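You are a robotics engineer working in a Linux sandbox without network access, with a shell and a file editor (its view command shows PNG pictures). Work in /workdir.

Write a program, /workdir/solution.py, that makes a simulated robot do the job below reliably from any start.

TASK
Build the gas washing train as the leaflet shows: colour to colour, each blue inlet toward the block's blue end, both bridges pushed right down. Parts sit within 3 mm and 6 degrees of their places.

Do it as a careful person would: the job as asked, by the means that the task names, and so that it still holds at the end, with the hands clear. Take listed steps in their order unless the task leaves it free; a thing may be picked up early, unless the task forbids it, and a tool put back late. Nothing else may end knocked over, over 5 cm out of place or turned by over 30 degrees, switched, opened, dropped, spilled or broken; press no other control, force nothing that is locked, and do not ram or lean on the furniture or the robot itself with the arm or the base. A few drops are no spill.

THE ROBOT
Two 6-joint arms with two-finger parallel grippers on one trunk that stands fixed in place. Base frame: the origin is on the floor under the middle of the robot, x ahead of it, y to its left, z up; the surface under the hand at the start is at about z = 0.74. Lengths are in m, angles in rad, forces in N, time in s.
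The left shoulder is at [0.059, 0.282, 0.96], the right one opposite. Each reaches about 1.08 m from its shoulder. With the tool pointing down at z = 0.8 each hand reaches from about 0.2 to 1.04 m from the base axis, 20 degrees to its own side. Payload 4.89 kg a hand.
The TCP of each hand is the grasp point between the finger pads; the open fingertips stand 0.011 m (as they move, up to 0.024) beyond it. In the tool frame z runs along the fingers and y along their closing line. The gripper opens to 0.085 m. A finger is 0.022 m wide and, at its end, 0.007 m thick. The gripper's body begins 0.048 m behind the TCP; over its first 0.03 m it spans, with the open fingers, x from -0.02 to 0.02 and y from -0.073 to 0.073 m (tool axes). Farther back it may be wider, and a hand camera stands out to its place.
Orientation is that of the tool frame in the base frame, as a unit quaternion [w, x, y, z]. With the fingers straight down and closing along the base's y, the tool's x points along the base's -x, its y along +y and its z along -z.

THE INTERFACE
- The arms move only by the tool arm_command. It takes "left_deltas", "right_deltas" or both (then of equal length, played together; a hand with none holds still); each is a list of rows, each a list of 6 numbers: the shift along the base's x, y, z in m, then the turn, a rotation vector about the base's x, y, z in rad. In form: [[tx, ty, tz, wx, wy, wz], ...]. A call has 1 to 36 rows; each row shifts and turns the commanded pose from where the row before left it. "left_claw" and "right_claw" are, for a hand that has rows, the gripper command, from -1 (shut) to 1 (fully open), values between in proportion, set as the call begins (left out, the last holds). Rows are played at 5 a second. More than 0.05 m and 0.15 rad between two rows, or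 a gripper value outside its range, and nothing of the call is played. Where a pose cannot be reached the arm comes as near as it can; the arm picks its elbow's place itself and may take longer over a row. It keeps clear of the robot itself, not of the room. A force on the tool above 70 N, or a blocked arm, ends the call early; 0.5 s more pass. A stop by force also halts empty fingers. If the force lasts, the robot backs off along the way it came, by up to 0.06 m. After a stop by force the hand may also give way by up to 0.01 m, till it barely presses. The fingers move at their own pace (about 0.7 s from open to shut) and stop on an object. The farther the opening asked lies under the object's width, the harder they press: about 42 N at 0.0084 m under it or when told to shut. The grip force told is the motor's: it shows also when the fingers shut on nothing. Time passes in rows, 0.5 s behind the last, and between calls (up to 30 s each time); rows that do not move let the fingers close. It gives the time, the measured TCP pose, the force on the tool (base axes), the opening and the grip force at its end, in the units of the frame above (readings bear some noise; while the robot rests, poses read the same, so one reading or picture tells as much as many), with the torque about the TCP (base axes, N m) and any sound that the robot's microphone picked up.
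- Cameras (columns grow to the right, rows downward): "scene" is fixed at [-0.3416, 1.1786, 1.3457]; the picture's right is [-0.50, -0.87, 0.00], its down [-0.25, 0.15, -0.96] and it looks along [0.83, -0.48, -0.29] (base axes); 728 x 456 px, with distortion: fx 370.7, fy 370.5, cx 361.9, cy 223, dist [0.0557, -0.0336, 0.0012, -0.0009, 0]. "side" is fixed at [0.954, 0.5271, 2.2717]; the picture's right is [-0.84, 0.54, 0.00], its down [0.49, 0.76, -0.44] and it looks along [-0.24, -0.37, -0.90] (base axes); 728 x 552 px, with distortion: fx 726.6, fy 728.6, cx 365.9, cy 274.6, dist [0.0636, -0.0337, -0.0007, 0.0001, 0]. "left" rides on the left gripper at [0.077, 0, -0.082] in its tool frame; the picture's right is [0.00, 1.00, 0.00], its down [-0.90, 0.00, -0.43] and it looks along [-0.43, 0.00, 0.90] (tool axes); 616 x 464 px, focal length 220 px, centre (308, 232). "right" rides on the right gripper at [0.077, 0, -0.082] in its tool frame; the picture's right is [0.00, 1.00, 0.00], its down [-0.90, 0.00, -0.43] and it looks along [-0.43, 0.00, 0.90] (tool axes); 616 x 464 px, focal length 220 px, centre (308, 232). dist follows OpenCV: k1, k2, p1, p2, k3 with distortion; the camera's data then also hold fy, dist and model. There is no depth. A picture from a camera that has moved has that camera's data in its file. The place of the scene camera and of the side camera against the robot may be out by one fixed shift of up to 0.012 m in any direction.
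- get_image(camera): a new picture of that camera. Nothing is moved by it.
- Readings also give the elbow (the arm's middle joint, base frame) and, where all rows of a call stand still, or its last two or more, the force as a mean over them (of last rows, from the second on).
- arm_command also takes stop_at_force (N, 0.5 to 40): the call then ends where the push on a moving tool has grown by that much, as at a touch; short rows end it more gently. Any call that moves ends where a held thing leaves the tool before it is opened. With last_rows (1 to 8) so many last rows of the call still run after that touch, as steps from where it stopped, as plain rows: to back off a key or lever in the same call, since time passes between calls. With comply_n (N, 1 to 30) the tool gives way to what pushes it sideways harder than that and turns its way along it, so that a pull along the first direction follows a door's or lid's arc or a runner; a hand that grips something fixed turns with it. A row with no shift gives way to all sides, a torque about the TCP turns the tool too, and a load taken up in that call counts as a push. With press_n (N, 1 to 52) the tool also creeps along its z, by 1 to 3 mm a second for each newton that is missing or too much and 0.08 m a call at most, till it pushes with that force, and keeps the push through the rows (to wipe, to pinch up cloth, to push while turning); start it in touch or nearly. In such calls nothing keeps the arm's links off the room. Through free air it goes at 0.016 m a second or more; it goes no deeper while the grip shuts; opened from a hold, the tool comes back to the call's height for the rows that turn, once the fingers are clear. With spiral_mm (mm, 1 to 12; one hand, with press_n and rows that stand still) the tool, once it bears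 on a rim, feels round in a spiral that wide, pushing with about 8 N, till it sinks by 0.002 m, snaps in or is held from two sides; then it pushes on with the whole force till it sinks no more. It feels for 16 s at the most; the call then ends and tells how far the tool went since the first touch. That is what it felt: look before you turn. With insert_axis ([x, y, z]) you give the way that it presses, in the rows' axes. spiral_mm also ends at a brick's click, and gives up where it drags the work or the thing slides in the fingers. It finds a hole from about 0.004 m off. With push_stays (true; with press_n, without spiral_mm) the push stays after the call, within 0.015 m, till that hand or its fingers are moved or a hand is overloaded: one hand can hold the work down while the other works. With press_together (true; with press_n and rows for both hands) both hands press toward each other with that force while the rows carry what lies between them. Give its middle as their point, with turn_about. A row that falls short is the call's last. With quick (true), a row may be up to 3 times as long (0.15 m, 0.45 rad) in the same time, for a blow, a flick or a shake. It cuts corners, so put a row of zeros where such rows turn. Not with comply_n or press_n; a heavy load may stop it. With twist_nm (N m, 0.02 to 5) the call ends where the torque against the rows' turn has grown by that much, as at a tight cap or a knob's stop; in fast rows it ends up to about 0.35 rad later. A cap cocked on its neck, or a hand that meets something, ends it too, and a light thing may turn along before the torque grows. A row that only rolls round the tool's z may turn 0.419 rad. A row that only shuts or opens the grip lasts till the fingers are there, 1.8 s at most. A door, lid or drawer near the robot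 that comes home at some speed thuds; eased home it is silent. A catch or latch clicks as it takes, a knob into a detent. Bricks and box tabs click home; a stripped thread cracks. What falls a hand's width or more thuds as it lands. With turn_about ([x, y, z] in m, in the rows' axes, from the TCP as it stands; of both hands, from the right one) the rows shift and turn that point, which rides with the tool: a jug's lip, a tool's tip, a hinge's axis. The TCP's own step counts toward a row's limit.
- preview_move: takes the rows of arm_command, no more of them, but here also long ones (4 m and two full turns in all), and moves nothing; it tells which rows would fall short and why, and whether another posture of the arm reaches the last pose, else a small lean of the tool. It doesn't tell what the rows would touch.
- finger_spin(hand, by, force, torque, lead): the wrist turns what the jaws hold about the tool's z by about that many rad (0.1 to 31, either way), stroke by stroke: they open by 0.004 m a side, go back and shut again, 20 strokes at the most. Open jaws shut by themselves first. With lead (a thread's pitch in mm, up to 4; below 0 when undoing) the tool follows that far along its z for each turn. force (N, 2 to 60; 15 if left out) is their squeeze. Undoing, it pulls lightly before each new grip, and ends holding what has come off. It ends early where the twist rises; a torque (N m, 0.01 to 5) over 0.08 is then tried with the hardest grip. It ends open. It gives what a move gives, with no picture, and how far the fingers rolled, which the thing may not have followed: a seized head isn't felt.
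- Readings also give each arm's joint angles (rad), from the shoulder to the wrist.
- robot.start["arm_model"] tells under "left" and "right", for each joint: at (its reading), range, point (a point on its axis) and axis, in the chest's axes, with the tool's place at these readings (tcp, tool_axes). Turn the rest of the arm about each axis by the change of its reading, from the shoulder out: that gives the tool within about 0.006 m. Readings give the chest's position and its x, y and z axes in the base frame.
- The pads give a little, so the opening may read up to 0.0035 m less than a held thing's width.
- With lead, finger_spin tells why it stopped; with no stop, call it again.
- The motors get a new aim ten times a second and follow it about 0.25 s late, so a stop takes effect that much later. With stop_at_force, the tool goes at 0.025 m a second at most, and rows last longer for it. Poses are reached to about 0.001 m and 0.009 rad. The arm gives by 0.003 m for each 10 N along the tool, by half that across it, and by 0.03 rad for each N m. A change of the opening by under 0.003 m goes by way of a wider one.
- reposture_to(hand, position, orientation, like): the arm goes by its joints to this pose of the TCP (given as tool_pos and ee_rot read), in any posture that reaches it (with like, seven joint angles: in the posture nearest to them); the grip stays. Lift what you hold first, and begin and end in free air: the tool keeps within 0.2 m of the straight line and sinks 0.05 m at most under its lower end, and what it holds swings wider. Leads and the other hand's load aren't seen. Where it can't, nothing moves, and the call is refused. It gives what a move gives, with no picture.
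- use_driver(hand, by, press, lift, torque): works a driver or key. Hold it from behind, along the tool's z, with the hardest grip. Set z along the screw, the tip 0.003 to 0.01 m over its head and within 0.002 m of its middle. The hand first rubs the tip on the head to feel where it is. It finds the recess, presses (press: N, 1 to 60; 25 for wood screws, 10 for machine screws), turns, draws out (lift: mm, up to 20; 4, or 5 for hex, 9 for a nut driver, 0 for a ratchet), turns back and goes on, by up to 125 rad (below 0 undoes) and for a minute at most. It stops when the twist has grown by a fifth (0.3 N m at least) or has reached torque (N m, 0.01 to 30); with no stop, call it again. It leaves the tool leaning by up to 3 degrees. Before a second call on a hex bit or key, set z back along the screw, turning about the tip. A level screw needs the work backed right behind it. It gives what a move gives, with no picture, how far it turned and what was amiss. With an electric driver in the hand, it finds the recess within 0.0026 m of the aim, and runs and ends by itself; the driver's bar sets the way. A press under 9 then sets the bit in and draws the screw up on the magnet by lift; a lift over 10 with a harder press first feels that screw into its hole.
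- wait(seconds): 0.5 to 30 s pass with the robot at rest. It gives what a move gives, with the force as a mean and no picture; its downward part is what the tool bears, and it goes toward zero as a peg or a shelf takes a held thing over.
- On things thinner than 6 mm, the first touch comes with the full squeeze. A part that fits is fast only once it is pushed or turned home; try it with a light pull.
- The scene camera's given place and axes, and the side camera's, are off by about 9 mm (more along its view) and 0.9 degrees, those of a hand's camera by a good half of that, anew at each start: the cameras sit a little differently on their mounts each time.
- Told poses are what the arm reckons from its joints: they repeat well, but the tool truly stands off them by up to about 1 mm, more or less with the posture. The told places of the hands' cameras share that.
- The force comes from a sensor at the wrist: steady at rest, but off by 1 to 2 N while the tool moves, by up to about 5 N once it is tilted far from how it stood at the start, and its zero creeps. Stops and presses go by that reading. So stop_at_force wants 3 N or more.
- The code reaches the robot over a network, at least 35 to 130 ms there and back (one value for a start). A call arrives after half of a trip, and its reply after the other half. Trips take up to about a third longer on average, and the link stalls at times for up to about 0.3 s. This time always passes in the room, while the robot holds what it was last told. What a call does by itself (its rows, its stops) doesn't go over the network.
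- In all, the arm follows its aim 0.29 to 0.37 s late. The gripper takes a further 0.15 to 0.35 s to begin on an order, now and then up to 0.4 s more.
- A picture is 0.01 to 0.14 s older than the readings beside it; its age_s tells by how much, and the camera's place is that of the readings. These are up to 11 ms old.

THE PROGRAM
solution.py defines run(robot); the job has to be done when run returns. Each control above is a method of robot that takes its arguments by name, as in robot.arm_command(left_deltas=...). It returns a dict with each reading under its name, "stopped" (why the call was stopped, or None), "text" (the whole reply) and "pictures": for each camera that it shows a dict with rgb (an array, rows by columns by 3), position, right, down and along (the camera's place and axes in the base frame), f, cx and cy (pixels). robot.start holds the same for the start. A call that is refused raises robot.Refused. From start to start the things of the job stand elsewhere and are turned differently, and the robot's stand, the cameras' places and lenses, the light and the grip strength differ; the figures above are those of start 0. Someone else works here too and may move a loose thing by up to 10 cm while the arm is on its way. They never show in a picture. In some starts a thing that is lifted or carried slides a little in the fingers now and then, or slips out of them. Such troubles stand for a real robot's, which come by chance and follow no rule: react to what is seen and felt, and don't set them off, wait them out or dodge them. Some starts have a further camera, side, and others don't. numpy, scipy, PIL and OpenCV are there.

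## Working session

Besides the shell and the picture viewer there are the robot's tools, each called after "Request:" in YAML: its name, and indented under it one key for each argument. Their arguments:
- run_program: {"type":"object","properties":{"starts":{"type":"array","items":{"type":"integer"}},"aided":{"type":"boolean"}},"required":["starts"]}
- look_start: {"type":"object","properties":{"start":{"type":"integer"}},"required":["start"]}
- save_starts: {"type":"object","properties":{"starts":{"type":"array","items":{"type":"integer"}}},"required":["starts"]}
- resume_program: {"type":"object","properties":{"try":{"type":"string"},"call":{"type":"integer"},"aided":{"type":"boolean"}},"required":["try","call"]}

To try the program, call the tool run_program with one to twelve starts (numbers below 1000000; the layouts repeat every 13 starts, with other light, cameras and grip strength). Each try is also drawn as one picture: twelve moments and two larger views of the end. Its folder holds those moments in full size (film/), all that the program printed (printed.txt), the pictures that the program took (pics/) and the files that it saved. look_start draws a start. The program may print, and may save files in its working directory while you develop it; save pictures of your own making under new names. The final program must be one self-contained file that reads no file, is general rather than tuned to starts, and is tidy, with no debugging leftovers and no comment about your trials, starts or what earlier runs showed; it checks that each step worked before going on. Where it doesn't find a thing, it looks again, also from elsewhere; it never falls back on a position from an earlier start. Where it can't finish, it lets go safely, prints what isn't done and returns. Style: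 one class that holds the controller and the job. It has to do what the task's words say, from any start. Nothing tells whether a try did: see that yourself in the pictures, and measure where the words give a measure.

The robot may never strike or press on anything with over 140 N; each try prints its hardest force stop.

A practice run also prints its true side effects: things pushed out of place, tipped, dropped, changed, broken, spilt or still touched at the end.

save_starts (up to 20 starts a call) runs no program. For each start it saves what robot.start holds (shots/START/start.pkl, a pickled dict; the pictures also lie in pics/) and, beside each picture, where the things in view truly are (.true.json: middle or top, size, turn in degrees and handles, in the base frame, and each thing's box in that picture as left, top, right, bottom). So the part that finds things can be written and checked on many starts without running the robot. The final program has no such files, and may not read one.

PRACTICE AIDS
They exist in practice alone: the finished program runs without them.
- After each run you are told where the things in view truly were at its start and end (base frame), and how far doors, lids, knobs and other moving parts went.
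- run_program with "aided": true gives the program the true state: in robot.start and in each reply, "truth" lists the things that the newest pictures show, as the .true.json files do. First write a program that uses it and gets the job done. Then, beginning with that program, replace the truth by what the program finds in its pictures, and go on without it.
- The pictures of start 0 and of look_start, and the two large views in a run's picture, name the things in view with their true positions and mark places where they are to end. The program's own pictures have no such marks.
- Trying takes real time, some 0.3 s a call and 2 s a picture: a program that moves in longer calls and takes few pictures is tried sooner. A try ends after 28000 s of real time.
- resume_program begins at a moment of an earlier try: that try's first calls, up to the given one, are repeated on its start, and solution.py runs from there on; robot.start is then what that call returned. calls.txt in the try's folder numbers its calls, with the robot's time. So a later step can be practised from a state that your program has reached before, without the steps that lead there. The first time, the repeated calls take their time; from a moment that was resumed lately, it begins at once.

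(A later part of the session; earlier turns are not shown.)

```bash
cd /workdir; cat dev/kin.py dev/parts.py dev/search.py
```

```text
from core import *


def arm_of(model, chest):
    """Link lengths of an arm, and the mirror that makes a right arm of it."""
    points, axes = np.array(model["point"]) + chest, np.array(model["axis"])
    across = axes[1]

    def planar(a, b):
        return np.linalg.norm(np.cross(b - a, across))

    tcp = np.array(model["tcp"]) + chest
    tool_z = np.array(model["tool_axes"])[:, 2]
    wrist_link = np.linalg.norm(np.cross(points[6] - points[5], tool_z))
    hand = (tcp - points[5]) @ tool_z
    mirror = np.array([1.0, axes[0][2], 1.0])
    return Record(base=points[0] * mirror, mirror=mirror, offset=abs((points[5] - points[0]) @ across),
                  upper=planar(points[1], points[3]), fore=planar(points[3], points[4]),
                  wrist=wrist_link, hand=hand, limits=np.delete(np.array(model["range"]), 2, 0))


def joints_for(arm, poses):
    """Joint angles for tool poses, elbow up; not-a-number where a pose is out of reach."""
    tool_x, tool_z = poses[..., :3, 0] * arm.mirror, poses[..., :3, 2] * arm.mirror
    wrist = poses[..., :3, 3] * arm.mirror - arm.hand * tool_z - arm.base
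    with np.errstate(invalid="ignore"):
        pan = np.arctan2(wrist[..., 1], wrist[..., 0]) - np.arcsin(arm.offset / np.hypot(wrist[..., 0], wrist[..., 1]))
        out = np.stack([np.cos(pan), np.sin(pan), 0 * pan], -1)
        across = np.cross(Z, out)
        link = unit(np.cross(tool_z, across))
        reach = np.sum((wrist - arm.wrist * link) * out, -1)
        rise = (wrist - arm.wrist * link)[..., 2]
        elbow = np.arccos((reach ** 2 + rise ** 2 - arm.upper ** 2 - arm.fore ** 2) / (2 * arm.upper * arm.fore))
        lift = np.arctan2(reach, rise) - np.arctan2(arm.fore * np.sin(elbow), arm.upper + arm.fore * np.cos(elbow))
        pitch = np.arctan2(-link[..., 2], np.sum(link * out, -1))
        swing = np.arccos(np.sum(tool_z * across, -1))
        roll = np.arctan2(np.sum(tool_x * np.cross(link, tool_z), -1), -np.sum(tool_x * link, -1))
    return np.stack([pan, lift, elbow, lift + elbow - pitch, swing, roll], -1)


def arm_shape(arm, joints):
    """Tool poses, and the places of shoulder, elbow (two sides), forearm end, wrist corner and wrist."""
    pan, lift, elbow, bend, swing, roll = np.moveaxis(joints[..., None], -2, 0)
    out = np.concatenate([np.cos(pan), np.sin(pan), 0 * pan], -1)
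    across = np.cross(Z, out)
    pitch = lift + elbow - bend
    link = np.cos(pitch) * out - np.sin(pitch) * Z
    knee = arm.base + arm.upper * (np.sin(lift) * out + np.cos(lift) * Z)
    end = knee + arm.fore * (np.sin(lift + elbow) * out + np.cos(lift + elbow) * Z)
    side = arm.offset * across
    wrist = end + side + arm.wrist * link
    tool_z = np.cos(swing) * across + np.sin(swing) * np.cross(across, link)
    tool_x = -np.cos(roll) * link + np.sin(roll) * np.cross(link, tool_z)
    tool_x, tool_z, tcp = (vector * arm.mirror for vector in (tool_x, tool_z, wrist + arm.hand * tool_z))
    poses = np.zeros(joints.shape[:-1] + (4, 4))
    poses[..., :3, :] = np.stack([tool_x, np.cross(tool_z, tool_x), tool_z, tcp], -1)
    poses[..., 3, 3] = 1
    return poses, np.stack([arm.base + side, knee + side, knee, end, end + side, wrist], -2) * arm.mirror


def finger_reach(width):
    """How far the fingertips stand beyond the TCP at an opening."""
    return np.sqrt(0.0575 ** 2 - (width / 2 - 0.0057) ** 2) - 0.033
from kin import *

COLOURS = ("red", "yellow", "green")
TONES = COLOURS + ("blue", "white")
TABLE = 0.74
SURVEY_HEIGHT = 0.32
TRAVEL_HEIGHT, CARRY_HEIGHT = 0.12, 0.02
BACK_OFF = 0.075
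PATIENCE = 14
MOST_LEAN = 1.6
CAMERA_MOUNT = frame(turn(Y * -0.445) @ turn(Z * np.pi / 2), (0.077, 0, -0.082))
BRIDGE_SEAT = 38.5
STEP_SCALE = np.array([1, 1, 1, 0.2, 0.2, 0.2])
PITCH, BLOCK_TOP, SOCKET_FLOOR = 76, 34, 9
BOTTLE_TOP, NIPPLE_X, NIPPLE_TOP, SLEEVE_X = 105.7, 17, 52, 21
DIP_TUBE = {"red": 45, "yellow": 85, "green": 85}
ANY_POSE = np.full(6, FREE)
TOLERANCE = np.array([2.8 * MM, 2.8 * MM, 0.09, 0.09])
STANDING = np.array([FREE, FREE, 0.3 * MM, 0, 0, FREE])


def moved(part, pose, slack=None):
    """A copy of a part to try another pose with."""
    return Record(**{**vars(part), "pose": pose, "slack": part.slack if slack is None else np.array(slack, float)})


def new_part(kind, solids, marks=(), colour=None, **more):
    part = Record(kind=kind, colour=colour, name=f"{colour} {kind}" if colour else kind, solids=solids,
                  marks=list(marks), pose=None, basis=np.eye(4), slack=np.array(ANY_POSE), support=0.0, samples=0)
    vars(part).update(more, skin=np.pad(np.vstack([body.skin for body in solids]), ((0, 0), (0, 1))))
    return part


def block_model():
    top = BLOCK_TOP
    marks = [edge_marks([(-106, -38, top), (122, -38, top), (122, 38, top), (-106, 38, top)], closed=False),
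             edge_marks([(-106.2, -35, top), (-106.2, 35, top)], "blue", closed=False, step=3)]
    for index, colour in enumerate(COLOURS):
        x = (index - 1) * PITCH
        marks += [circle_marks(x, 0, top, 21.5), circle_marks(x, -29.7, top, 5.2, colour, 16)]
    return new_part("block", [box((-126, 122), (-38, 38), (0, top))], marks, slack=STANDING, needs=0.8)


def rack_model():
    solids = [box((-62.5, 62.5), (-85, 85), (0, 12)), box((-62.5, -6.5), (-85, 85), (82, 100))]
    solids += [box((-62.5, -6.5), ys, (12, 82)) for ys in ((-85, -79), (79, 85))]
    solids += [lathe([(3, 12), (3, 34)], x=43.5, y=y, clear=True) for y in (-61, -19, 19, 61)]
    marks = [rectangle_marks((-62.5, -6.5), (-85, 85), 100),
             edge_marks([(-6.5, -85, 12), (62.5, -85, 12), (62.5, 85, 12), (-6.5, 85, 12)], closed=False)]
    marks += [circle_marks(-34.5, y, 100, 13) for y in (-56, 0, 56)]
    return new_part("rack", solids, marks, slack=STANDING, needs=0.7)


def leaflet_model():
    corners = np.array([(-210, -96, 3), (210, -96, 3), (210, 45, 263), (-210, 45, 263)])
    slope = unit(corners[2] - corners[1])
    sheet = frame(np.c_[X, slope, np.cross(X, slope)], corners[:2].mean(0) * MM)
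    solids = [box((-212, 212), (0, 299), (-6, 0), pose=sheet), box((-210, 210), (-96, 96), (0, 2))]
    marks = [edge_marks(corners, "white", sheet[:3, 2], step=12)]
    return new_part("leaflet", solids, marks, slack=STANDING, needs=0.6)


def probes(tone, weight, *rings):
    """Places that should (weight above 0) or should not show a tone, as rings of x, radius, z and count."""
    points = np.vstack([ring(count) * radius + (x, 0, z) for x, radius, z, count in rings]) * MM
    return Record(tone=tone, points=points, weight=weight / len(points))


def bottle_model(colour):
    solids = [lathe([(20.8, 0), (20.8, 76)]), lathe([(17, 76), (17, BOTTLE_TOP)]),
              lathe([(12.6, 86), (12.6, 103)], tone="white", clear=True)]
    signs = [probes(colour, 1, (0, 20.8, 61, 16)), probes(colour, -0.5, (0, 0, 61, 1)),
             probes(colour, -0.7, (0, 33, 61, 8), (0, 20.8, 40, 8), (0, 20.8, 82, 8))]
    return new_part("bottle", solids, [band_marks(20.8, (53.2, 68.5), f"pale {colour}")], colour, signs=signs, tone=colour,
                    anchor=np.array([0, 0, 61 * MM]), blob=14 * MM, needs=0.55, settled=(FREE, FREE, 0.3 * MM, 0, 0, 0),
                    entries=(0.033,), play=1.2 * MM, pushed=(5 * MM, 28 * MM), home=14 * MM, limits=(1.6 * MM, 2 * MM, 0.05, 0.05))


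def head_model(colour):
    nipple = [(3.87, NIPPLE_TOP - 1.8), (2.9, NIPPLE_TOP - 0.3)]
    solids = [lathe([(16.8, 0), (16.8, 14), (14.8, 15.9)], tone=colour),
              lathe([(10.3, -21), (11.8, -18), (12.25, 0)], tone="white"),
              lathe([(3.87, 32)] + nipple, x=NIPPLE_X, tone="white"),
              lathe([(3.87, 35.5)] + nipple, x=-NIPPLE_X, tone="blue"),
              lathe([(5.95, 30.3), (5.95, 35.5)], x=-NIPPLE_X, tone="blue"),
              lathe([(4.5 if colour == "green" else 3.2, -DIP_TUBE[colour]), (3.2, -21)], clear=True)]
    for side in (-1, 1):
        solids += [lathe([(4, 0), (4, 17)], x=side * 4.5, z=16, lean=side * 45, clear=True),
                   lathe([(4, 26.5), (4, 32)], x=side * NIPPLE_X, clear=True)]
    signs = [probes(colour, 1, (0, 13, 8, 8)), probes(colour, -0.5, (0, 9, -8, 4), (0, 9, 24, 4), (0, 24, 8, 8)),
             probes("blue", 1, (-NIPPLE_X, 0, 33, 1), (-NIPPLE_X, 0, 40, 1), (-NIPPLE_X, 0, 47, 1)),
             probes("blue", -0.7, (-NIPPLE_X, 13, 40, 4)),
             probes("white", 0.3, (NIPPLE_X, 0, 37, 1), (NIPPLE_X, 0, 47, 1)), probes("white", 0.3, (0, 7, -12, 4))]
    return new_part("head", solids, (), colour, signs=signs, tone=colour, anchor=np.array([0, 0, 8 * MM]),
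                    blob=7 * MM, needs=0.52, settled=(FREE, FREE, FREE, 0.004, 0.004, FREE),
                    entries=((DIP_TUBE[colour] + 14) * MM, 0.028), play=1 * MM, pushed=(5 * MM, 18 * MM), home=8 * MM,
                    limits=(2.8 * MM, 2 * MM, 0.05, 0.04))


def bridge_model():
    solids = [lathe([(7.6, 0), (7.6, 18.7), (6.0, 20.4)], x=side * SLEEVE_X, tone="red") for side in (-1, 1)]
    solids += [lathe([(4.5, 19), (4.5, 40)], x=side * SLEEVE_X, clear=True) for side in (-1, 1)]
    solids += [lathe([(4.5, -22), (4.5, 22)], z=41.3, lean=90, clear=True)]
    signs = [probes("red", 1, *[(side * SLEEVE_X, 3, z, 3) for side in (-1, 1) for z in (4, 15)]),
             probes("red", -1, *[(side * SLEEVE_X, 15, 9.5, 6) for side in (-1, 1)])]
    return new_part("bridge", solids, signs=signs, tone="red", anchor=np.array([SLEEVE_X, 0, 9.5]) * MM,
                    blob=4 * MM, needs=0.6, settled=(FREE, FREE, FREE, 0.003, FREE, FREE), entries=(0.02,),
                    play=0.6 * MM, pushed=(-FREE, 16 * MM), home=4.5 * MM, limits=(1.5 * MM, 2 * MM, 0.06, 0.05))
from parts import *


def new_view(picture, trim, gains):
    """A hand camera's picture with its colour maps; .open is 1 where the picture may be used."""
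    image = picture["rgb"].astype(np.float32) * gains
    axes = Rotation.from_matrix(np.c_[picture["right"], picture["down"], picture["along"]]).as_matrix()
    return Record(told=frame(axes, picture["position"]), trim=trim, image=image, maps=tone_maps(image),
                  open=np.pad(np.ones(np.subtract(image.shape[:2], 8), np.float32), 4), focal=picture["f"],
                  centre=np.array([picture["cx"], picture["cy"]]) - 0.5)


def mask_out(view, spheres, margin):
    local = apply(invert(camera_pose(view)), spheres[:, :3])
    ahead = local[:, 2] > 0.03
    radii = (spheres[ahead, 3] + margin) * view.focal / local[ahead, 2] + 3
    for pixel, radius in zip(project(view, local[ahead]).round().astype(int).tolist(), radii.astype(int).tolist()):
        cv2.circle(view.open, pixel, radius, 0, -1)


def new_grid(low, high, step):
    return Record(low=np.array(low[:2], float), step=step,
                  size=tuple(np.ceil((np.array(high[:2]) - low[:2]) / step).astype(int)))


def plan_map(view, image, grid, z):
    """The picture as it falls on the level z; rows run along y and columns along x."""
    to_camera = invert(camera_pose(view))
    local = np.c_[to_camera[:3, :2] * grid.step, apply(to_camera, np.r_[grid.low, z])]
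    lens = np.array([[view.focal, 0, view.centre[0]], [0, view.focal, view.centre[1]], [0, 0, 1]])
    return cv2.warpPerspective(image, lens @ local, grid.size, flags=cv2.INTER_LINEAR | cv2.WARP_INVERSE_MAP)


def worth(view):
    """How much each pixel tells about the table top: nothing where it looks level or shows the gripper."""
    rows, columns = np.indices(view.open.shape)
    rays = unit(np.dstack([columns - view.centre[0], rows - view.centre[1], np.full(rows.shape, view.focal)]))
    return (view.open * ramp(-rays @ camera_pose(view)[2, :3], 0.3, 0.6)).astype(np.float32)


def peaks(scores, spread, count):
    """Indices of the highest local maxima, the best first."""
    found = np.argwhere((scores == ndimage.maximum_filter(scores, spread)) & (scores > 0))
    return found[np.argsort(-scores[tuple(found.T)])[:count]]


def standing_guesses(part, views, low, high, count=4):
    """Likely poses of a thing that stands on the table, from the edges and colours of its marks."""
    grid, fine = new_grid(low, high, 5 * MM), new_grid(np.array(low) - 1.25 * MM, high, 2.5 * MM)
    weights = [worth(view) for view in views]
    border = 50
    levels = {}

    def level(z, tone):
        if (z, tone) not in levels:
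            total, seen = 0.0, 0.0
            for view, weight in zip(views, weights):
                share = plan_map(view, weight, grid, TABLE + z)
                if tone:
                    values = plan_map(view, view.maps[tone], fine, TABLE + z)
                    values = cv2.resize(cv2.dilate(values, np.ones((3, 3))), grid.size, interpolation=cv2.INTER_AREA)
                else:
                    plan = plan_map(view, view.image, fine, TABLE + z)
                    along_x, along_y = (cv2.Sobel(plan, -1, *order) / 4 for order in ((1, 0), (0, 1)))
                    doubled = np.dstack([(along_x ** 2 - along_y ** 2).sum(2), 2 * (along_x * along_y).sum(2)])
                    doubled /= np.linalg.norm(doubled, axis=2, keepdims=True) + 25 ** 2
                    values = cv2.resize(cv2.GaussianBlur(doubled, (0, 0), 1), grid.size, interpolation=cv2.INTER_AREA)
                    values = values[..., 0] + 1j * values[..., 1]
                total, seen = total + values * share, seen + share
            levels[z, tone] = np.pad(total / (seen + 0.5), border)
        return levels[z, tone]

    probes = []
    for marks in part.marks:
        for point, out, _ in marks.rows[::4].reshape(-1, 3, 3):
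            if abs(out[2]) < 0.01 or abs(out[0]) < 0.01:
                probes.append((point, np.arctan2(out[1], out[0]), level(round(point[2], 2), None)))
            if marks.tone:
                inside = point - out * (5 * MM)
                probes.append((inside, None, level(round(inside[2], 2), marks.tone)))
    yaws = np.radians(np.arange(0, 360, 4))
    scores = np.zeros((len(yaws),) + grid.size[::-1], np.float32)
    for score, yaw in zip(scores, yaws):
        for point, angle, values in probes:
            column, row = np.round(turn(Z * yaw) @ point / grid.step).astype(int)[:2] + border
            window = values[row:row + grid.size[1], column:column + grid.size[0]]
            score += window if angle is None else (window * np.complex64(np.exp(-2j * (angle + yaw)))).real
    return [upright(np.r_[grid.low + np.array([column, row]) * grid.step, TABLE], yaws[index])
            for index, row, column in peaks(scores, 9, count)]


def hit_heights(view, parts):
    """For each pixel, the height at which its ray first meets an opaque solid of the parts."""
    camera = camera_pose(view)
    heights = np.zeros(view.open.shape, np.float32)
    for part in parts:
        for body in part.solids:
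            if body.clear:
                continue
            flat = pixels_of(view, apply(part.pose, body.points))
            low, high = (np.clip(corner, 0, heights.shape[::-1]).astype(int) for corner in (flat.min(0), flat.max(0) + 2))
            rows, columns = np.mgrid[low[1]:high[1], low[0]:high[0]]
            rays = np.stack([columns - view.centre[0], rows - view.centre[1], 0 * rows + view.focal], -1) @ camera[:3, :3].T
            planes = body.planes @ invert(part.pose)
            slope = (rays @ planes[:, :3].T).astype(np.float32)
            crossing = -np.float32(planes @ camera[:, 3]) / np.where(np.abs(slope) < 1e-6, 1e-6, slope)
            enter = np.where(slope < -1e-6, crossing, 0).max(2)
            hit = enter < np.where(slope >= -1e-6, crossing, 9).min(2)
            window = heights[low[1]:high[1], low[0]:high[0]]
            window[:] = np.maximum(window, hit * (camera[2, 3] + enter * rays[..., 2]))
    return heights


def tone_volume(views, screens, low, high):
    """How strongly the views that see a place show each tone there; cells are indexed by z, y and x."""
    grid = new_grid(low, high, 3 * MM)
    levels = np.arange(low[2], high[2], grid.step)
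    totals = np.zeros((len(levels),) + grid.size[::-1] + (len(TONES) + 1,), np.float32)
    for view in views:
        layers = np.dstack([view.maps[tone] for tone in TONES] + [np.ones_like(view.open)]) * worth(view)[..., None]
        heights = hit_heights(view, screens)
        for total, z in zip(totals, levels):
            total += plan_map(view, layers, grid, z) * (plan_map(view, heights, grid, z) < z)[..., None]
    tones = {tone: totals[..., index] / (totals[..., -1] + 0.7) for index, tone in enumerate(TONES)}
    return Record(low=np.array(low, float), step=grid.step, tones=tones)


def orientations(kind):
    if kind == "bottle":
        return np.array([turn(axis * tilt) for axis in ring(24) for tilt in np.radians((30, 60, 90))])
    angles = [(yaw, tilt, spin - yaw) for tilt in np.arange(0, 121, 10)
              for yaw in np.linspace(0, 360, int(36 * np.sin(np.radians(tilt))) + 1, endpoint=False)
              for spin in np.arange(0, 360, 12)]
    return Rotation.from_euler("ZYZ", angles, degrees=True).as_matrix()


def sign_scores(part, volume, rotations, origins):
    scores = 0.0
    for sign in part.signs:
        points = sign.points @ np.swapaxes(rotations, 1, 2) + origins[:, None]
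        cells = np.moveaxis((points - volume.low) / volume.step, 2, 0)[::-1]
        scores = scores + sign.weight * ndimage.map_coordinates(volume.tones[sign.tone], cells, order=1).sum(1)
    return scores


def upright_guesses(part, volume, z, count):
    """Likely poses of a part that stands upright with its origin at the height z."""
    level = int(round((z + part.anchor[2] - volume.low[2]) / volume.step))
    if not 0 <= level < len(volume.tones[part.tone]):
        return []
    plan = ndimage.gaussian_filter(volume.tones[part.tone][level], part.blob / volume.step)
    cells = np.argwhere(plan > (0.015 if part.kind == "bottle" else 0.3))
    origins = np.c_[volume.low[:2] + cells[:, ::-1] * volume.step, np.full(len(cells), z)]
    yaws = np.arange(0, 2 * np.pi, 9 if part.kind == "bottle" else 0.2)
    scores = np.zeros(plan.shape + yaws.shape)
    for index, yaw in enumerate(yaws):
        scores[cells[:, 0], cells[:, 1], index] = sign_scores(part, volume, turn(Z * yaw)[None], origins)
    return [upright(np.r_[volume.low[:2] + np.array([column, row]) * volume.step, z], yaws[index])
            for row, column, index in peaks(scores, 9, count)]


def tumbled_guesses(part, volume, table, count):
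    """Likely poses of a part that lies or leans: its orientations are tried round each blob of its colour."""
    coarse = ndimage.uniform_filter(volume.tones[part.tone], 2)[::2, ::2, ::2]
    blobs = peaks(ndimage.gaussian_filter(coarse, part.blob / volume.step / 2, mode="constant"), 3, count + 4)
    rotations = orientations(part.kind)
    drops = (part.skin[:, :3] @ rotations[:, 2].T).min(0)
    nudges = np.array(list(itertools.product((-1, 0, 1), repeat=3))) * part.blob * 0.45
    found = []
    for blob in volume.low + (2 * blobs[:, ::-1] - 0.5) * volume.step:
        origins = blob - rotations @ part.anchor
        scores = sign_scores(part, volume, rotations, origins) - (origins[:, 2] + drops < table - 12 * MM)
        best = np.repeat(np.argsort(-scores)[:150], len(nudges))
        origins = origins[best] + np.resize(nudges, (len(best), 3))
        scores = sign_scores(part, volume, rotations[best], origins) - (origins[:, 2] + drops[best] < table - 6 * MM)
        for _ in range(3):
            index = np.argmax(scores)
            found.append((scores[index], frame(rotations[best[index]], origins[index])))
            scores[np.einsum("nij,ij->n", rotations[best], rotations[best[index]]) > 2.7] = -9
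    return [pose for score, pose in sorted(found, key=lambda entry: -entry[0])[:count] if score > 0.03]
```

```bash
cd /workdir; cat dev/space.py; sed -n 1,230p dev/main.py
```

```text
from search import *

OPEN = 0.0852


def beads(start, end, count, radius, xs=(0,)):
    """Spheres along a line in the tool's y-z plane, in millimetres."""
    return [(x, y, z, radius) for y, z in np.linspace(start, end, count) for x in xs]


GRIPPER_BODY = np.array(beads((0, -120), (0, -210), 5, 41) + beads((-6, -99), (6, -99), 2, 23, (82,))
                        + beads((0, -110), (0, -110), 1, 17, (52,)) + beads((-6, -102), (6, -102), 2, 21, (-37,))) * MM
FINGER_SPAN = np.array(beads((-46, 0), (46, 0), 2, 22) + beads((-55, -45), (55, -45), 3, 28)) * MM


def finger_spheres(width):
    """One finger's linkage and its mirror image: x, y, z and radius in the tool frame."""
    half, tip = width / 2 / MM, finger_reach(width) / MM
    knuckle = np.array([55, -63]) + np.array([7, -24]) * width / OPEN
    joint, heel = (half + 7.5, tip - 44.5), (half + 25.5, tip - 51)
    finger = (beads((half, tip), (half + 7.5, tip), 2, 0, np.linspace(-11, 11, 5))
              + beads((half + 3.75, tip - 3.75), (half + 3.75, tip - 33.75), 7, 3.75, np.linspace(-7.3, 7.3, 4))
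              + beads((half + 7, tip - 13), (half + 7, tip - 38), 4, 6.5, (-1.5, 1.5))
              + beads((13.2, -77.5), joint, 7, 6.5, (-13, -4.5, 4.5, 13))
              + beads(knuckle, heel, 5, 6.5, (-7, 7)) + beads(joint, heel, 3, 6.5, (-7, 7))
              + beads((30, -84), knuckle, 4, 7, (-6.5, 6.5)))
    finger = np.array(finger) * MM
    return np.vstack([finger, finger * (1, -1, 1, 1)])


@functools.lru_cache(64)
def gripper_spheres(width):
    palm = beads((-13, -61), (13, -61), 3, 11, (-9, 9)) + beads((-27, -84), (27, -84), 4, 16, (-8, 8))
    return np.vstack([finger_spheres(width), np.array(palm) * MM, GRIPPER_BODY])


def placed(poses, spheres):
    """Spheres given in a moving frame, at each of its poses."""
    centres = spheres[:, :3] @ np.swapaxes(poses[:, :3, :3], 1, 2) + poses[:, None, :3, 3]
    return np.dstack([centres, np.broadcast_to(spheres[:, 3], centres.shape[:2])])


def link_spheres(skeleton):
    """Spheres of shoulder and upper arm (8), forearm (8) and wrist (4)."""
    links = ((0, 1, 8, 0.062), (2, 3, 8, 0.052), (4, 5, 4, 0.05))
    centres = np.concatenate([np.linspace(skeleton[:, a], skeleton[:, b], count, axis=1)
                              for a, b, count, _ in links], axis=1)
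    radii = np.concatenate([[radius] * count for _, _, count, radius in links])
    return np.dstack([centres, np.broadcast_to(radii, centres.shape[:2])])


def gaps_between(first, second):
    distances = np.linalg.norm(first[:, :, None, :3] - second[:, None, :, :3], axis=3)
    return (distances - first[:, :, None, 3] - second[:, None, :, 3]).min((1, 2))


def obstacles_of(parts, skip=()):
    """For each part its bounding box, and the bounding planes of its pieces."""
    obstacles = []
    for part in parts:
        bodies = [body for body in part.solids if not any(body is other for other in skip)]
        corners = apply(part.pose, np.vstack([body.points for body in bodies]))
        obstacles.append(Record(low=corners.min(0)[:, None], high=corners.max(0)[:, None],
                                pieces=[(body.bounds @ invert(part.pose)).astype(np.float32) for body in bodies]))
    return obstacles


def piece_gaps(spheres, obstacles, far=0.03):
    """For each piece of the obstacles and each set of spheres, the least gap between them, up to far."""
    columns = np.ascontiguousarray(spheres.reshape(-1, 4).T, np.float32)
    lows, highs = columns[:3] - (columns[3] + far), columns[:3] + (columns[3] + far)
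    rows = [np.full(len(spheres), far)]
    for obstacle in obstacles:
        near = np.flatnonzero(np.all((lows < obstacle.high) & (highs > obstacle.low), axis=0))
        sets, starts = np.unique(near // spheres.shape[1], return_index=True)
        chosen = columns[:, near]
        for planes in obstacle.pieces:
            rows.append(rows[0].copy())
            if len(near):
                gaps = (planes[:, :3] @ chosen[:3] + planes[:, 3:]).max(0) - chosen[3]
                rows[-1][sets] = np.minimum(np.minimum.reduceat(gaps, starts), far)
    return np.array(rows)


def clearance(spheres, obstacles, floor=-np.inf, far=0.03):
    """For each set of spheres, the least gap to the obstacles and the floor, up to far."""
    return np.minimum(piece_gaps(spheres, obstacles, far).min(0), (spheres[..., 2] - spheres[..., 3]).min(1) - floor)


def step_between(start, end):
    """Shift and rotation vector, in base axes, from one pose to another."""
    rotation = end[..., :3, :3] @ np.swapaxes(start[..., :3, :3], -1, -2)
    return np.concatenate([end[..., :3, 3] - start[..., :3, 3], Rotation.from_matrix(rotation).as_rotvec()], -1)


def straight(start, end, stride):
    step = step_between(start, end)
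    count = int(np.ceil(max(np.linalg.norm(step[:3]) / stride, np.linalg.norm(step[3:]) / (3 * stride), 1)))
    return np.array([frame(turn(step[3:] * share) @ start[:3, :3], start[:3, 3] + step[:3] * share)
                     for share in np.linspace(0, 1, count + 1)])


def sweep(arm, start, end, stride):
    """Tool poses along a straight line in joint space."""
    poses = arm_shape(arm, np.linspace(start, end, 9))[0]
    steps = step_between(poses[:-1], poses[1:])
    longest = max(np.linalg.norm(steps[:, :3], axis=1).max(), np.linalg.norm(steps[:, 3:], axis=1).max() / 3.2)
    return arm_shape(arm, np.linspace(start, end, int(8 * longest / stride) + 2))[0]


def tool_down(yaw, pitch=0.0):
    return turn(Z * yaw) @ np.diag([-1.0, 1.0, -1.0]) @ turn(Y * pitch)


def share_seen(part, poses, width):
    """For each gripping pose, how much of the part's coloured pieces the hand's camera sees beside the fingers."""
    fingers = placed(invert(CAMERA_MOUNT)[None], finger_spheres(width))[0]
    sizes = np.cos((fingers[:, 3] + 3 * MM) / np.linalg.norm(fingers[:, :3], axis=1))
    spots = np.vstack([body.points[::9] for body in part.solids if body.tone])
    if part.kind == "bottle":
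        spots = ring(12) * 0.0208 + part.anchor
    sights = unit(placed(invert(poses @ CAMERA_MOUNT), np.pad(spots, ((0, 0), (0, 1))))[..., :3])
    return np.array([np.mean((sight @ unit(fingers[:, :3]).T < sizes).all(1) & (sight[:, 2] > 0.7)) for sight in sights])


def handle(part, held, width, azimuths, options, fits=True, axes=np.eye(3)):
    """Ways to grip a round piece of a part, as tool poses in the part's frame.

    An option is a tilt from the piece's axis, the place (x, z) of the grip, how far the fingertips
    reach past it, how far the pads stand aside, and a cost. Grips that foul the part are left out."""
    poses, frames, costs = [], [], []
    for (tilt, x, z, depth, aside, cost), azimuth, side in itertools.product(options, azimuths, (0, np.pi)):
        grip = frame(axes @ turn(Z * np.radians(azimuth)), (x * MM, 0, z * MM))
        reach = (aside * MM, 0, depth * MM - finger_reach(width))
        poses.append(grip @ frame(turn(Y * np.radians(tilt + 180))) @ upright(reach, side))
        frames.append(grip)
        costs.append(cost + (part.kind == "bridge") * 0.6 * lean_of(poses[-1]))
    poses = np.array(poses)
    rest = obstacles_of([moved(part, np.eye(4))], [part.solids[index] for index in held])
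    gaps = clearance(placed(poses, gripper_spheres(width)), rest)
    for back in (0, 0.015, 0.03, 0.05):
        gaps = np.minimum(gaps, clearance(placed(poses @ shift(-Z * back), gripper_spheres(width + 8 * MM)), rest))
    keep = gaps > 1.2 * MM
    seen = share_seen(part, poses[keep], width)
    costs = np.array(costs)[keep] + 0.5 * ramp(gaps[keep], 4 * MM, 0) + ramp(seen, 0.5, 0)
    return Record(width=width, poses=poses[keep], frames=np.array(frames)[keep], costs=costs, fits=fits & (seen > 0.25))


def handles_of(part):
    """A part's grips; those without .fits only serve to stand it up or to move it aside."""
    around = np.arange(0, 360, 10)
    if part.kind == "bottle":
        options = [(tilt, 0, z, 9, 0, cost) for tilt in (0, 12, 24, 36, 48, 60, 90) for z, cost in ((60, 0), (66, 0.1))]
        return [handle(part, (0,), 0.0416, around[::2], options)]
    if part.kind == "head":
        options = [(0, 0, 8, 5.5, 0, 0), (12, 0, 9.5, 5, 0, 0.1)]
        options += [(tilt, 0, 9, 5.5, 0, 0.1) for tilt in (24, 35, 45)] + [(55, 0, 10, 5.5, 0, 0.1)]
        options += [(tilt, 0, 11.5, 6, 0, 0.1) for tilt in (65, 75, 90)]
        options += [(tilt, 0, 8, 6, 0, 0.4) for tilt in (55, 65, 75, 90, 105, 120)]
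        around, cap = np.arange(0, 360, 15), handle(part, (0,), 0.0336, around, options)
        outlet = [(tilt, NIPPLE_X, 43, 6, 0, 1.2) for tilt in (0, 25, 45, 65, 90, 115)]
        inlet = [(tilt, -NIPPLE_X, z, 6, 0, 1.3) for tilt, z in ((0, 44), (25, 46), (45, 48), (65, 48), (90, 48))]
        plug = [(tilt, 0, -14, 5, 0, 0.6) for tilt in (90, 110, 130, 150)]
        tube = [(tilt, 0, z, 4.5, 0, 1.2 - z / 80) for tilt in (45, 65, 90, 115, 135)
                for z in range(-35, 5 - DIP_TUBE[part.colour], -16)]
        return [cap, handle(part, (2, 9), 0.0077, around, outlet), handle(part, (3,), 0.0077, around, inlet),
                handle(part, (1,), 0.0243, around, plug, False), handle(part, (5,), 0.0064, around, tube, False)]
    bow = [(90 + lean, 0, 41, 7, 0, abs(lean) / 40) for lean in (0, 12, -12, 24, -24, 45, -45)]
    sleeve = [(tilt, x, 12, 5, 0, 0.8) for tilt in (15, 30, 45, 60, 75, 90) for x in (-SLEEVE_X, SLEEVE_X)]
    both = [(tilt, 0, 11, 4.5, 0, 0.6) for tilt in (0, 15, 30, 45, 60, 75, 90)]
    both += [(tilt, 0, 11.5, 0, aside, 0.7) for tilt in (45, 60) for aside in (-3, 3)]
    return [handle(part, (4,), 0.009, np.arange(-60, 61, 10), bow, axes=turn(Y * -np.pi / 2)),
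            handle(part, (0, 1), 0.0571, (90, 270), both), handle(part, (0, 1), 0.0152, np.arange(0, 360, 15), sleeve)]


def tightness(gaps):
    """The cost of passing things at these gaps."""
    return np.where(gaps > 1 * MM, 2 * ramp(gaps, 9 * MM, 0) ** 2, np.inf)


def lean_of(poses):
    return np.arccos(np.clip(-poses[..., 2, 2], -1, 1))


def resting_turns(part):
    """The orientations, apart from yaw, in which a part is left on the table: a head lies, a lying bridge may."""
    axis, rotation = part.pose[:3, 2], part.pose[:3, :3]
    if part.kind == "head":
        level = unit(axis * (1, 1, 0)) + Z * (0.0 if part.colour == "red" else 0.14)
        return [Rotation.align_vectors([unit(level)], [axis])[0].as_matrix() @ rotation]
    return [np.eye(3)] + [turn(X * 1.71 * np.sign(rotation[2, 1]))] * int(part.kind == "bridge" and axis[2] < 0.5)


def span(first, second, rise):
    """The upright pose above the middle between two points, its x along their line."""
    return upright((first + second) / 2 + Z * rise, np.arctan2(*(second - first)[1::-1]))


def near_pose(pose, seat):
    """Whether a part has found its way into a place, though it may not sit right yet."""
    if pose is None or seat is None:
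        return False
    offset = invert(seat) @ pose
    return np.hypot(*offset[:2, 3]) < 5 * MM and abs(offset[2, 3]) < 14 * MM and tilt_of(offset) < 0.2
from scipy.spatial import ConvexHull
from space import *

HANDS = ("left", "right")


class GasTrain:
    """The controller and the job. A step that fails raises RuntimeError; the job then looks again and goes on."""

    def __init__(self, robot):
        self.robot, self.reading = robot, robot.start
        chest = np.array(robot.start["chest position"])
        self.arms = {hand: arm_of(robot.start["arm_model"][hand], chest) for hand in HANDS}
        self.trims = {hand: np.eye(4) for hand in HANDS}
        self.gains = {hand: [] for hand in HANDS}
        self.calibrated = set()
        self.hand = "right"
        self.table = TABLE
        self.held = None
        self.views = [self.view_of(hand, robot.start["pictures"][hand]) for hand in HANDS]
        self.room_points = [point for hand in HANDS for point in
                            (self.shoulder(hand), self.tool(hand)[:3, 3], self.parked(hand)[:3, 3])]
        self.block, self.rack, self.leaflet = block_model(), rack_model(), leaflet_model()
        self.bottles = [bottle_model(colour) for colour in COLOURS]
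        self.heads = [head_model(colour) for colour in COLOURS]
        self.bridges = [bridge_model(), bridge_model()]
        self.loose = self.bottles + self.heads + self.bridges
        for part in self.loose:
            part.handles, part.failed, part.adjusted, part.checked, part.lost = handles_of(part), [], 0, False, False
        self.barred = {hand: np.zeros((0, 6)) for hand in HANDS}
        self.table_points = []
        self.chance = np.random.default_rng(0)

    def note(self, *words):
        pass

    # Readings and pictures

    def tool(self, hand=None):
        hand = hand or self.hand
        w, x, y, z = self.reading[f"{hand}_ee_rot"]
        return frame(Rotation.from_quat([x, y, z, w]).as_matrix(), self.reading[f"{hand}_tool_pos"])

    def shoulder(self, hand=None):
        arm = self.arms[hand or self.hand]
        return arm.base * arm.mirror

    def width(self, hand=None):
        return float(np.clip(self.reading[f"{hand or self.hand}_width"], 0, OPEN))

    def view_of(self, hand, picture):
        self.gains[hand].append(white_gains(picture["rgb"]))
        view = new_view(picture, self.trims[hand], np.median(self.gains[hand][:10], axis=0))
        fingers = placed(self.tool(hand)[None], finger_spheres(self.width(hand)))[0]
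        mask_out(view, fingers, 1 * MM if hand in self.calibrated else 7 * MM)
        return view

    def picture(self):
        view = self.view_of(self.hand, self.robot.get_image(camera=self.hand)["pictures"][self.hand])
        view.tool = view.told @ invert(CAMERA_MOUNT)
        if self.held:
            self.held.part.pose = view.tool @ self.held.grip
        self.views = self.views[-15:] + [view]
        return view

    def known(self, *but):
        parts = [self.block, self.rack, self.leaflet] + self.loose
        return [part for part in parts if part.pose is not None and not any(part is other for other in but)]

    def holds(self, part):
        return self.held is not None and self.held.part is part

    # Room to move

    def parked(self, hand):
        return frame(tool_down(0), self.shoulder(hand) + (0.3, 0, 0.2))

    def free(self, poses, hand=None):
        """Which tool poses the arm can take, clear of the robot itself and above the known part of the room."""
        hand = hand or self.hand
        arm, other = self.arms[hand], HANDS[hand == "left"]
        joints = joints_for(arm, poses)
        good = np.all((joints > arm.limits[:, 0] + 0.04) & (joints < arm.limits[:, 1] - 0.04), axis=1)
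        good &= (joints[:, 2] > 0.25) & (joints[:, 4] > 0.27) & (joints[:, 4] < 2.53)
        good &= np.abs(joints[:, None] - self.barred[hand]).max(2).min(1, initial=1) > 0.1
        good &= (np.hypot(*(poses[:, :2, 3] - self.shoulder(hand)[:2]).T) > 0.2) | (poses[:, 2, 3] < arm.base[2] + 0.02)
        poses, skeleton = poses[good], arm_shape(arm, joints[good])[1]
        links, body, fingers = link_spheres(skeleton), placed(poses, GRIPPER_BODY), placed(poses, FINGER_SPAN)
        column = np.array([[np.r_[self.shoulder(hand) - Z * drop, 0.075] for drop in (0, 0.06, 0.12, 0.18)]])
        waiting = (self.tool(other) if hand == self.hand else self.parked(other))[None]
        neighbour = np.hstack([link_spheres(arm_shape(self.arms[other], joints_for(self.arms[other], waiting))[1]),
                               placed(waiting, np.vstack([GRIPPER_BODY, FINGER_SPAN]))])
        own = np.min([gaps_between(np.hstack([body, fingers, links[:, 15:]]), links[:, :8]) - 0.04,
                      gaps_between(np.hstack([body, fingers]), column) - 0.04,
                      gaps_between(body[:, 5:], links[:, 8:16]) - 0.015,
                      gaps_between(np.hstack([body[:, 4:], fingers, links[:, 10:]]), neighbour[:, 10:]) - 0.03], axis=0)
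        walls = ConvexHull(np.array(self.room_points + [part.pose[:3, 3] for part in self.known()])[:, :2]).equations
        beyond = (skeleton[:, [3, 5], :2] @ walls[:, :2].T + walls[:, 2]).max(2)
        at_trunk = (np.hypot(*skeleton[:, 4, :2].T) < 0.25) & (skeleton[:, 4, 2] < arm.base[2] - 0.08)
        good[good] = (own > 0) & ~at_trunk & np.all(beyond < (0.2, 0.1), axis=1)
        return good

    def gaps(self, poses, obstacles, width, hand=None):
        """The least gap between the arm, with its gripper, and the obstacles or the table at each pose."""
        arm = self.arms[hand or self.hand]
        links = link_spheres(arm_shape(arm, joints_for(arm, poses))[1])
        return clearance(np.hstack([placed(poses, gripper_spheres(width)), links[:, 8:]]), obstacles, self.table)

    def route(self, start, goal, width, load=None, hand=None):
        """The lowest way from one tool pose to another that clears everything, or None."""
        hand = hand or self.hand
        arm = self.arms[hand]
        obstacles = obstacles_of(self.known(load.part if load else None))
        carried = np.vstack([FINGER_SPAN, GRIPPER_BODY] + (list(placed(load.grip[None], load.part.skin[::5])) if load else []))

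        def raised(pose, height, inward):
            toward = unit((arm.base * arm.mirror - pose[:3, 3]) * (1, 1, 0))
            return shift(Z * max(height - pose[2, 3], 0) + toward * inward) @ pose

        low, headroom = min(start[2, 3], goal[2, 3]), CARRY_HEIGHT if load else TRAVEL_HEIGHT
        ways = itertools.product((0.025, 0.05, 0.075, 0.1, 0.125, 0.16, 0.21, 0.28, 0.36), (0, 0.05, 0.12, -0.08))
        for rise, inward in [(0, 0)] + sorted(ways, key=lambda way: way[0] + abs(way[1]) * (2 if load else 0.5)):
            stops = [start, raised(start, low + rise, inward), raised(goal, low + rise, inward), goal]
            joints = joints_for(arm, np.array(stops if rise else [start, goal]))
            if not np.isfinite(joints).all():
                continue
            legs = [sweep(arm, a, b, 0.012) for a, b in zip(joints, joints[1:])]
            poses = np.vstack(legs)
            run = np.r_[0, np.cumsum(np.linalg.norm(step_between(poses[:-1], poses[1:]) * STEP_SCALE, axis=1))]
            bottoms = placed(poses, carried) @ (0, 0, 1, -1) - self.table
            aside = np.min([np.hypot(*(poses - end)[:, :2, 3].T) for end in (start, goal)], axis=0)
            if np.any(bottoms.min(1) < np.minimum(aside - 0.04, headroom)) or not self.free(poses, hand)[run > 0.03].all():
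                continue
            gaps = self.gaps(poses, obstacles, width, hand)
            if load:
                gaps = np.minimum(gaps, clearance(placed(poses @ load.grip, load.part.skin), obstacles, self.table))
            if rise:
                run = np.clip(run, run[len(legs[0]) * 2 // 3], run[-len(legs[2]) * 2 // 3]) + 0.3 * run
            wanted = np.minimum(gaps[0] + 0.08 * (run - run[0]), gaps[-1] + 0.08 * (run[-1] - run))
            wanted = np.minimum(wanted - 2 * MM, 0.02)
            if np.all(gaps >= wanted):
                stride = 0.025 if load else 0.036
                legs = [sweep(arm, a, b, stride) for a, b in zip(joints, joints[1:]) if np.abs(a - b).max() > 1e-6]
                return np.vstack([start[None]] + legs)
        return None

    # Moves

    def follow(self, poses, width=None, **options):
        """Plays the steps between the poses; tells whether the move ran to its end."""
        rows = step_between(poses[:-1], poses[1:]).tolist() + [[0.0] * 6]
        if width is not None:
            options[f"{self.hand}_claw"] = float(np.clip(2 * width / OPEN - 1, -1, 1))
        for first in range(0, len(rows), 36):
            self.reading = self.robot.arm_command(**{f"{self.hand}_deltas": rows[first:first + 36]}, **options)
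            if self.reading["stopped"]:
                return False
        return True

    def travel(self, goal, width=None):
        poses = self.route(self.tool(), goal, max(self.width(), width or 0), self.held)
        if poses is None:
            raise RuntimeError("no free way for the arm")
        if not self.follow(poses, width):
            raise RuntimeError("the arm was stopped on its way")
        if np.linalg.norm(step_between(self.tool(), goal) * STEP_SCALE) > 0.008:
            self.barred[self.hand] = np.vstack([self.barred[self.hand], joints_for(self.arms[self.hand], goal)])
            raise RuntimeError("the arm did not arrive")

    def park(self):
        self.travel(self.parked(self.hand))

    def use(self, hand):
        """Makes this the working hand; the other one waits beside its shoulder."""
        if hand != self.hand:
            self.park()
            self.hand = hand
        if hand not in self.calibrated:
            self.calibrate()

    # Looking

    def viewpoint(self, target, rotation, distance):
        camera = rotation @ CAMERA_MOUNT[:3, :3]
        return frame(camera, target - camera[:, 2] * distance) @ invert(CAMERA_MOUNT)

    def circle(self, target, pitches):
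        """Pictures of a place from several sides, from above everything that may stand on the table."""
        views = []
        outward = target - self.shoulder()
        yaws = np.arctan2(outward[1], outward[0]) + np.linspace(-2.2, 2.2, len(pitches))
        joints = joints_for(self.arms[self.hand], self.tool())
        poses = []
        for yaw, pitch in zip(yaws, pitches):
            options = np.array([self.viewpoint(target, tool_down(yaw, pitch + extra), 0.3) for extra in (0, 0.15, -0.15, 0.3)])
            along = options[:, :3, :3] @ CAMERA_MOUNT[:3, 2]
            options[:, :3, 3] += along * ((self.table + SURVEY_HEIGHT - options[:, 2, 3]) / along[:, 2])[:, None]
            poses += list(options[self.free(options)][:1])
        rolls = joints_for(self.arms[self.hand], np.array(poses).reshape(-1, 4, 4))[:, 5]
        if len(poses) and abs(rolls[-1] - joints[5]) < abs(rolls[0] - joints[5]):
            poses.reverse()
        for pose in poses:
            if self.route(self.tool(), pose, self.width() if self.held else OPEN, self.held) is None:
                continue
            self.travel(pose, None if self.held else OPEN)
            views.append(self.picture())
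            if self.held:
                mask_out(views[-1], placed(self.held.part.pose[None], self.held.part.skin)[0], 5 * MM)
        return views

    def close_ups(self, part, count=2):
        """Pictures of a part from nearby, from different sides."""
        target, arm = apply(part.pose, part.anchor), self.arms[self.hand]
        options = itertools.product(np.radians(np.arange(0, 360, 20)), (-0.15, 0.1, 0.35), (0.19, 0.235, 0.29))
        poses = np.array([self.viewpoint(target, tool_down(yaw, pitch), distance) for yaw, pitch, distance in options])
        poses = poses[self.free(poses) & (poses[:, 2, 3] > self.table + 0.145)]
        poses = poses[self.gaps(poses, obstacles_of(self.known()), self.width()) > 0.025]
        eyes = (poses @ CAMERA_MOUNT)[:, :3, 3]
        spots = apply(part.pose, np.vstack([sign.points for sign in part.signs if sign.weight > 0]))
        spots[:, 2] += 3 * MM
        costs = np.array([3 * hidden(eye, spots, self.known(part)).mean() + 6 * np.linalg.norm(eye - target)
                          for eye in eyes])
        sights = unit(eyes - target)
        costs += 2 * ramp(np.abs(sights @ part.pose[:3, 2]), 0.8, 1)
        costs += 1.5 * ramp(np.abs(sights @ part.pose[:3, 1]), 0.35, 0) * (part.kind == "bridge")
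        views = []
        while len(views) < count and np.isfinite(costs).any():
            index = np.argmin(costs + 0.25 * np.abs(joints_for(arm, poses) - joints_for(arm, self.tool())).max(1))
            costs[index] = np.inf
            if self.route(self.tool(), poses[index], self.width()) is not None:
```

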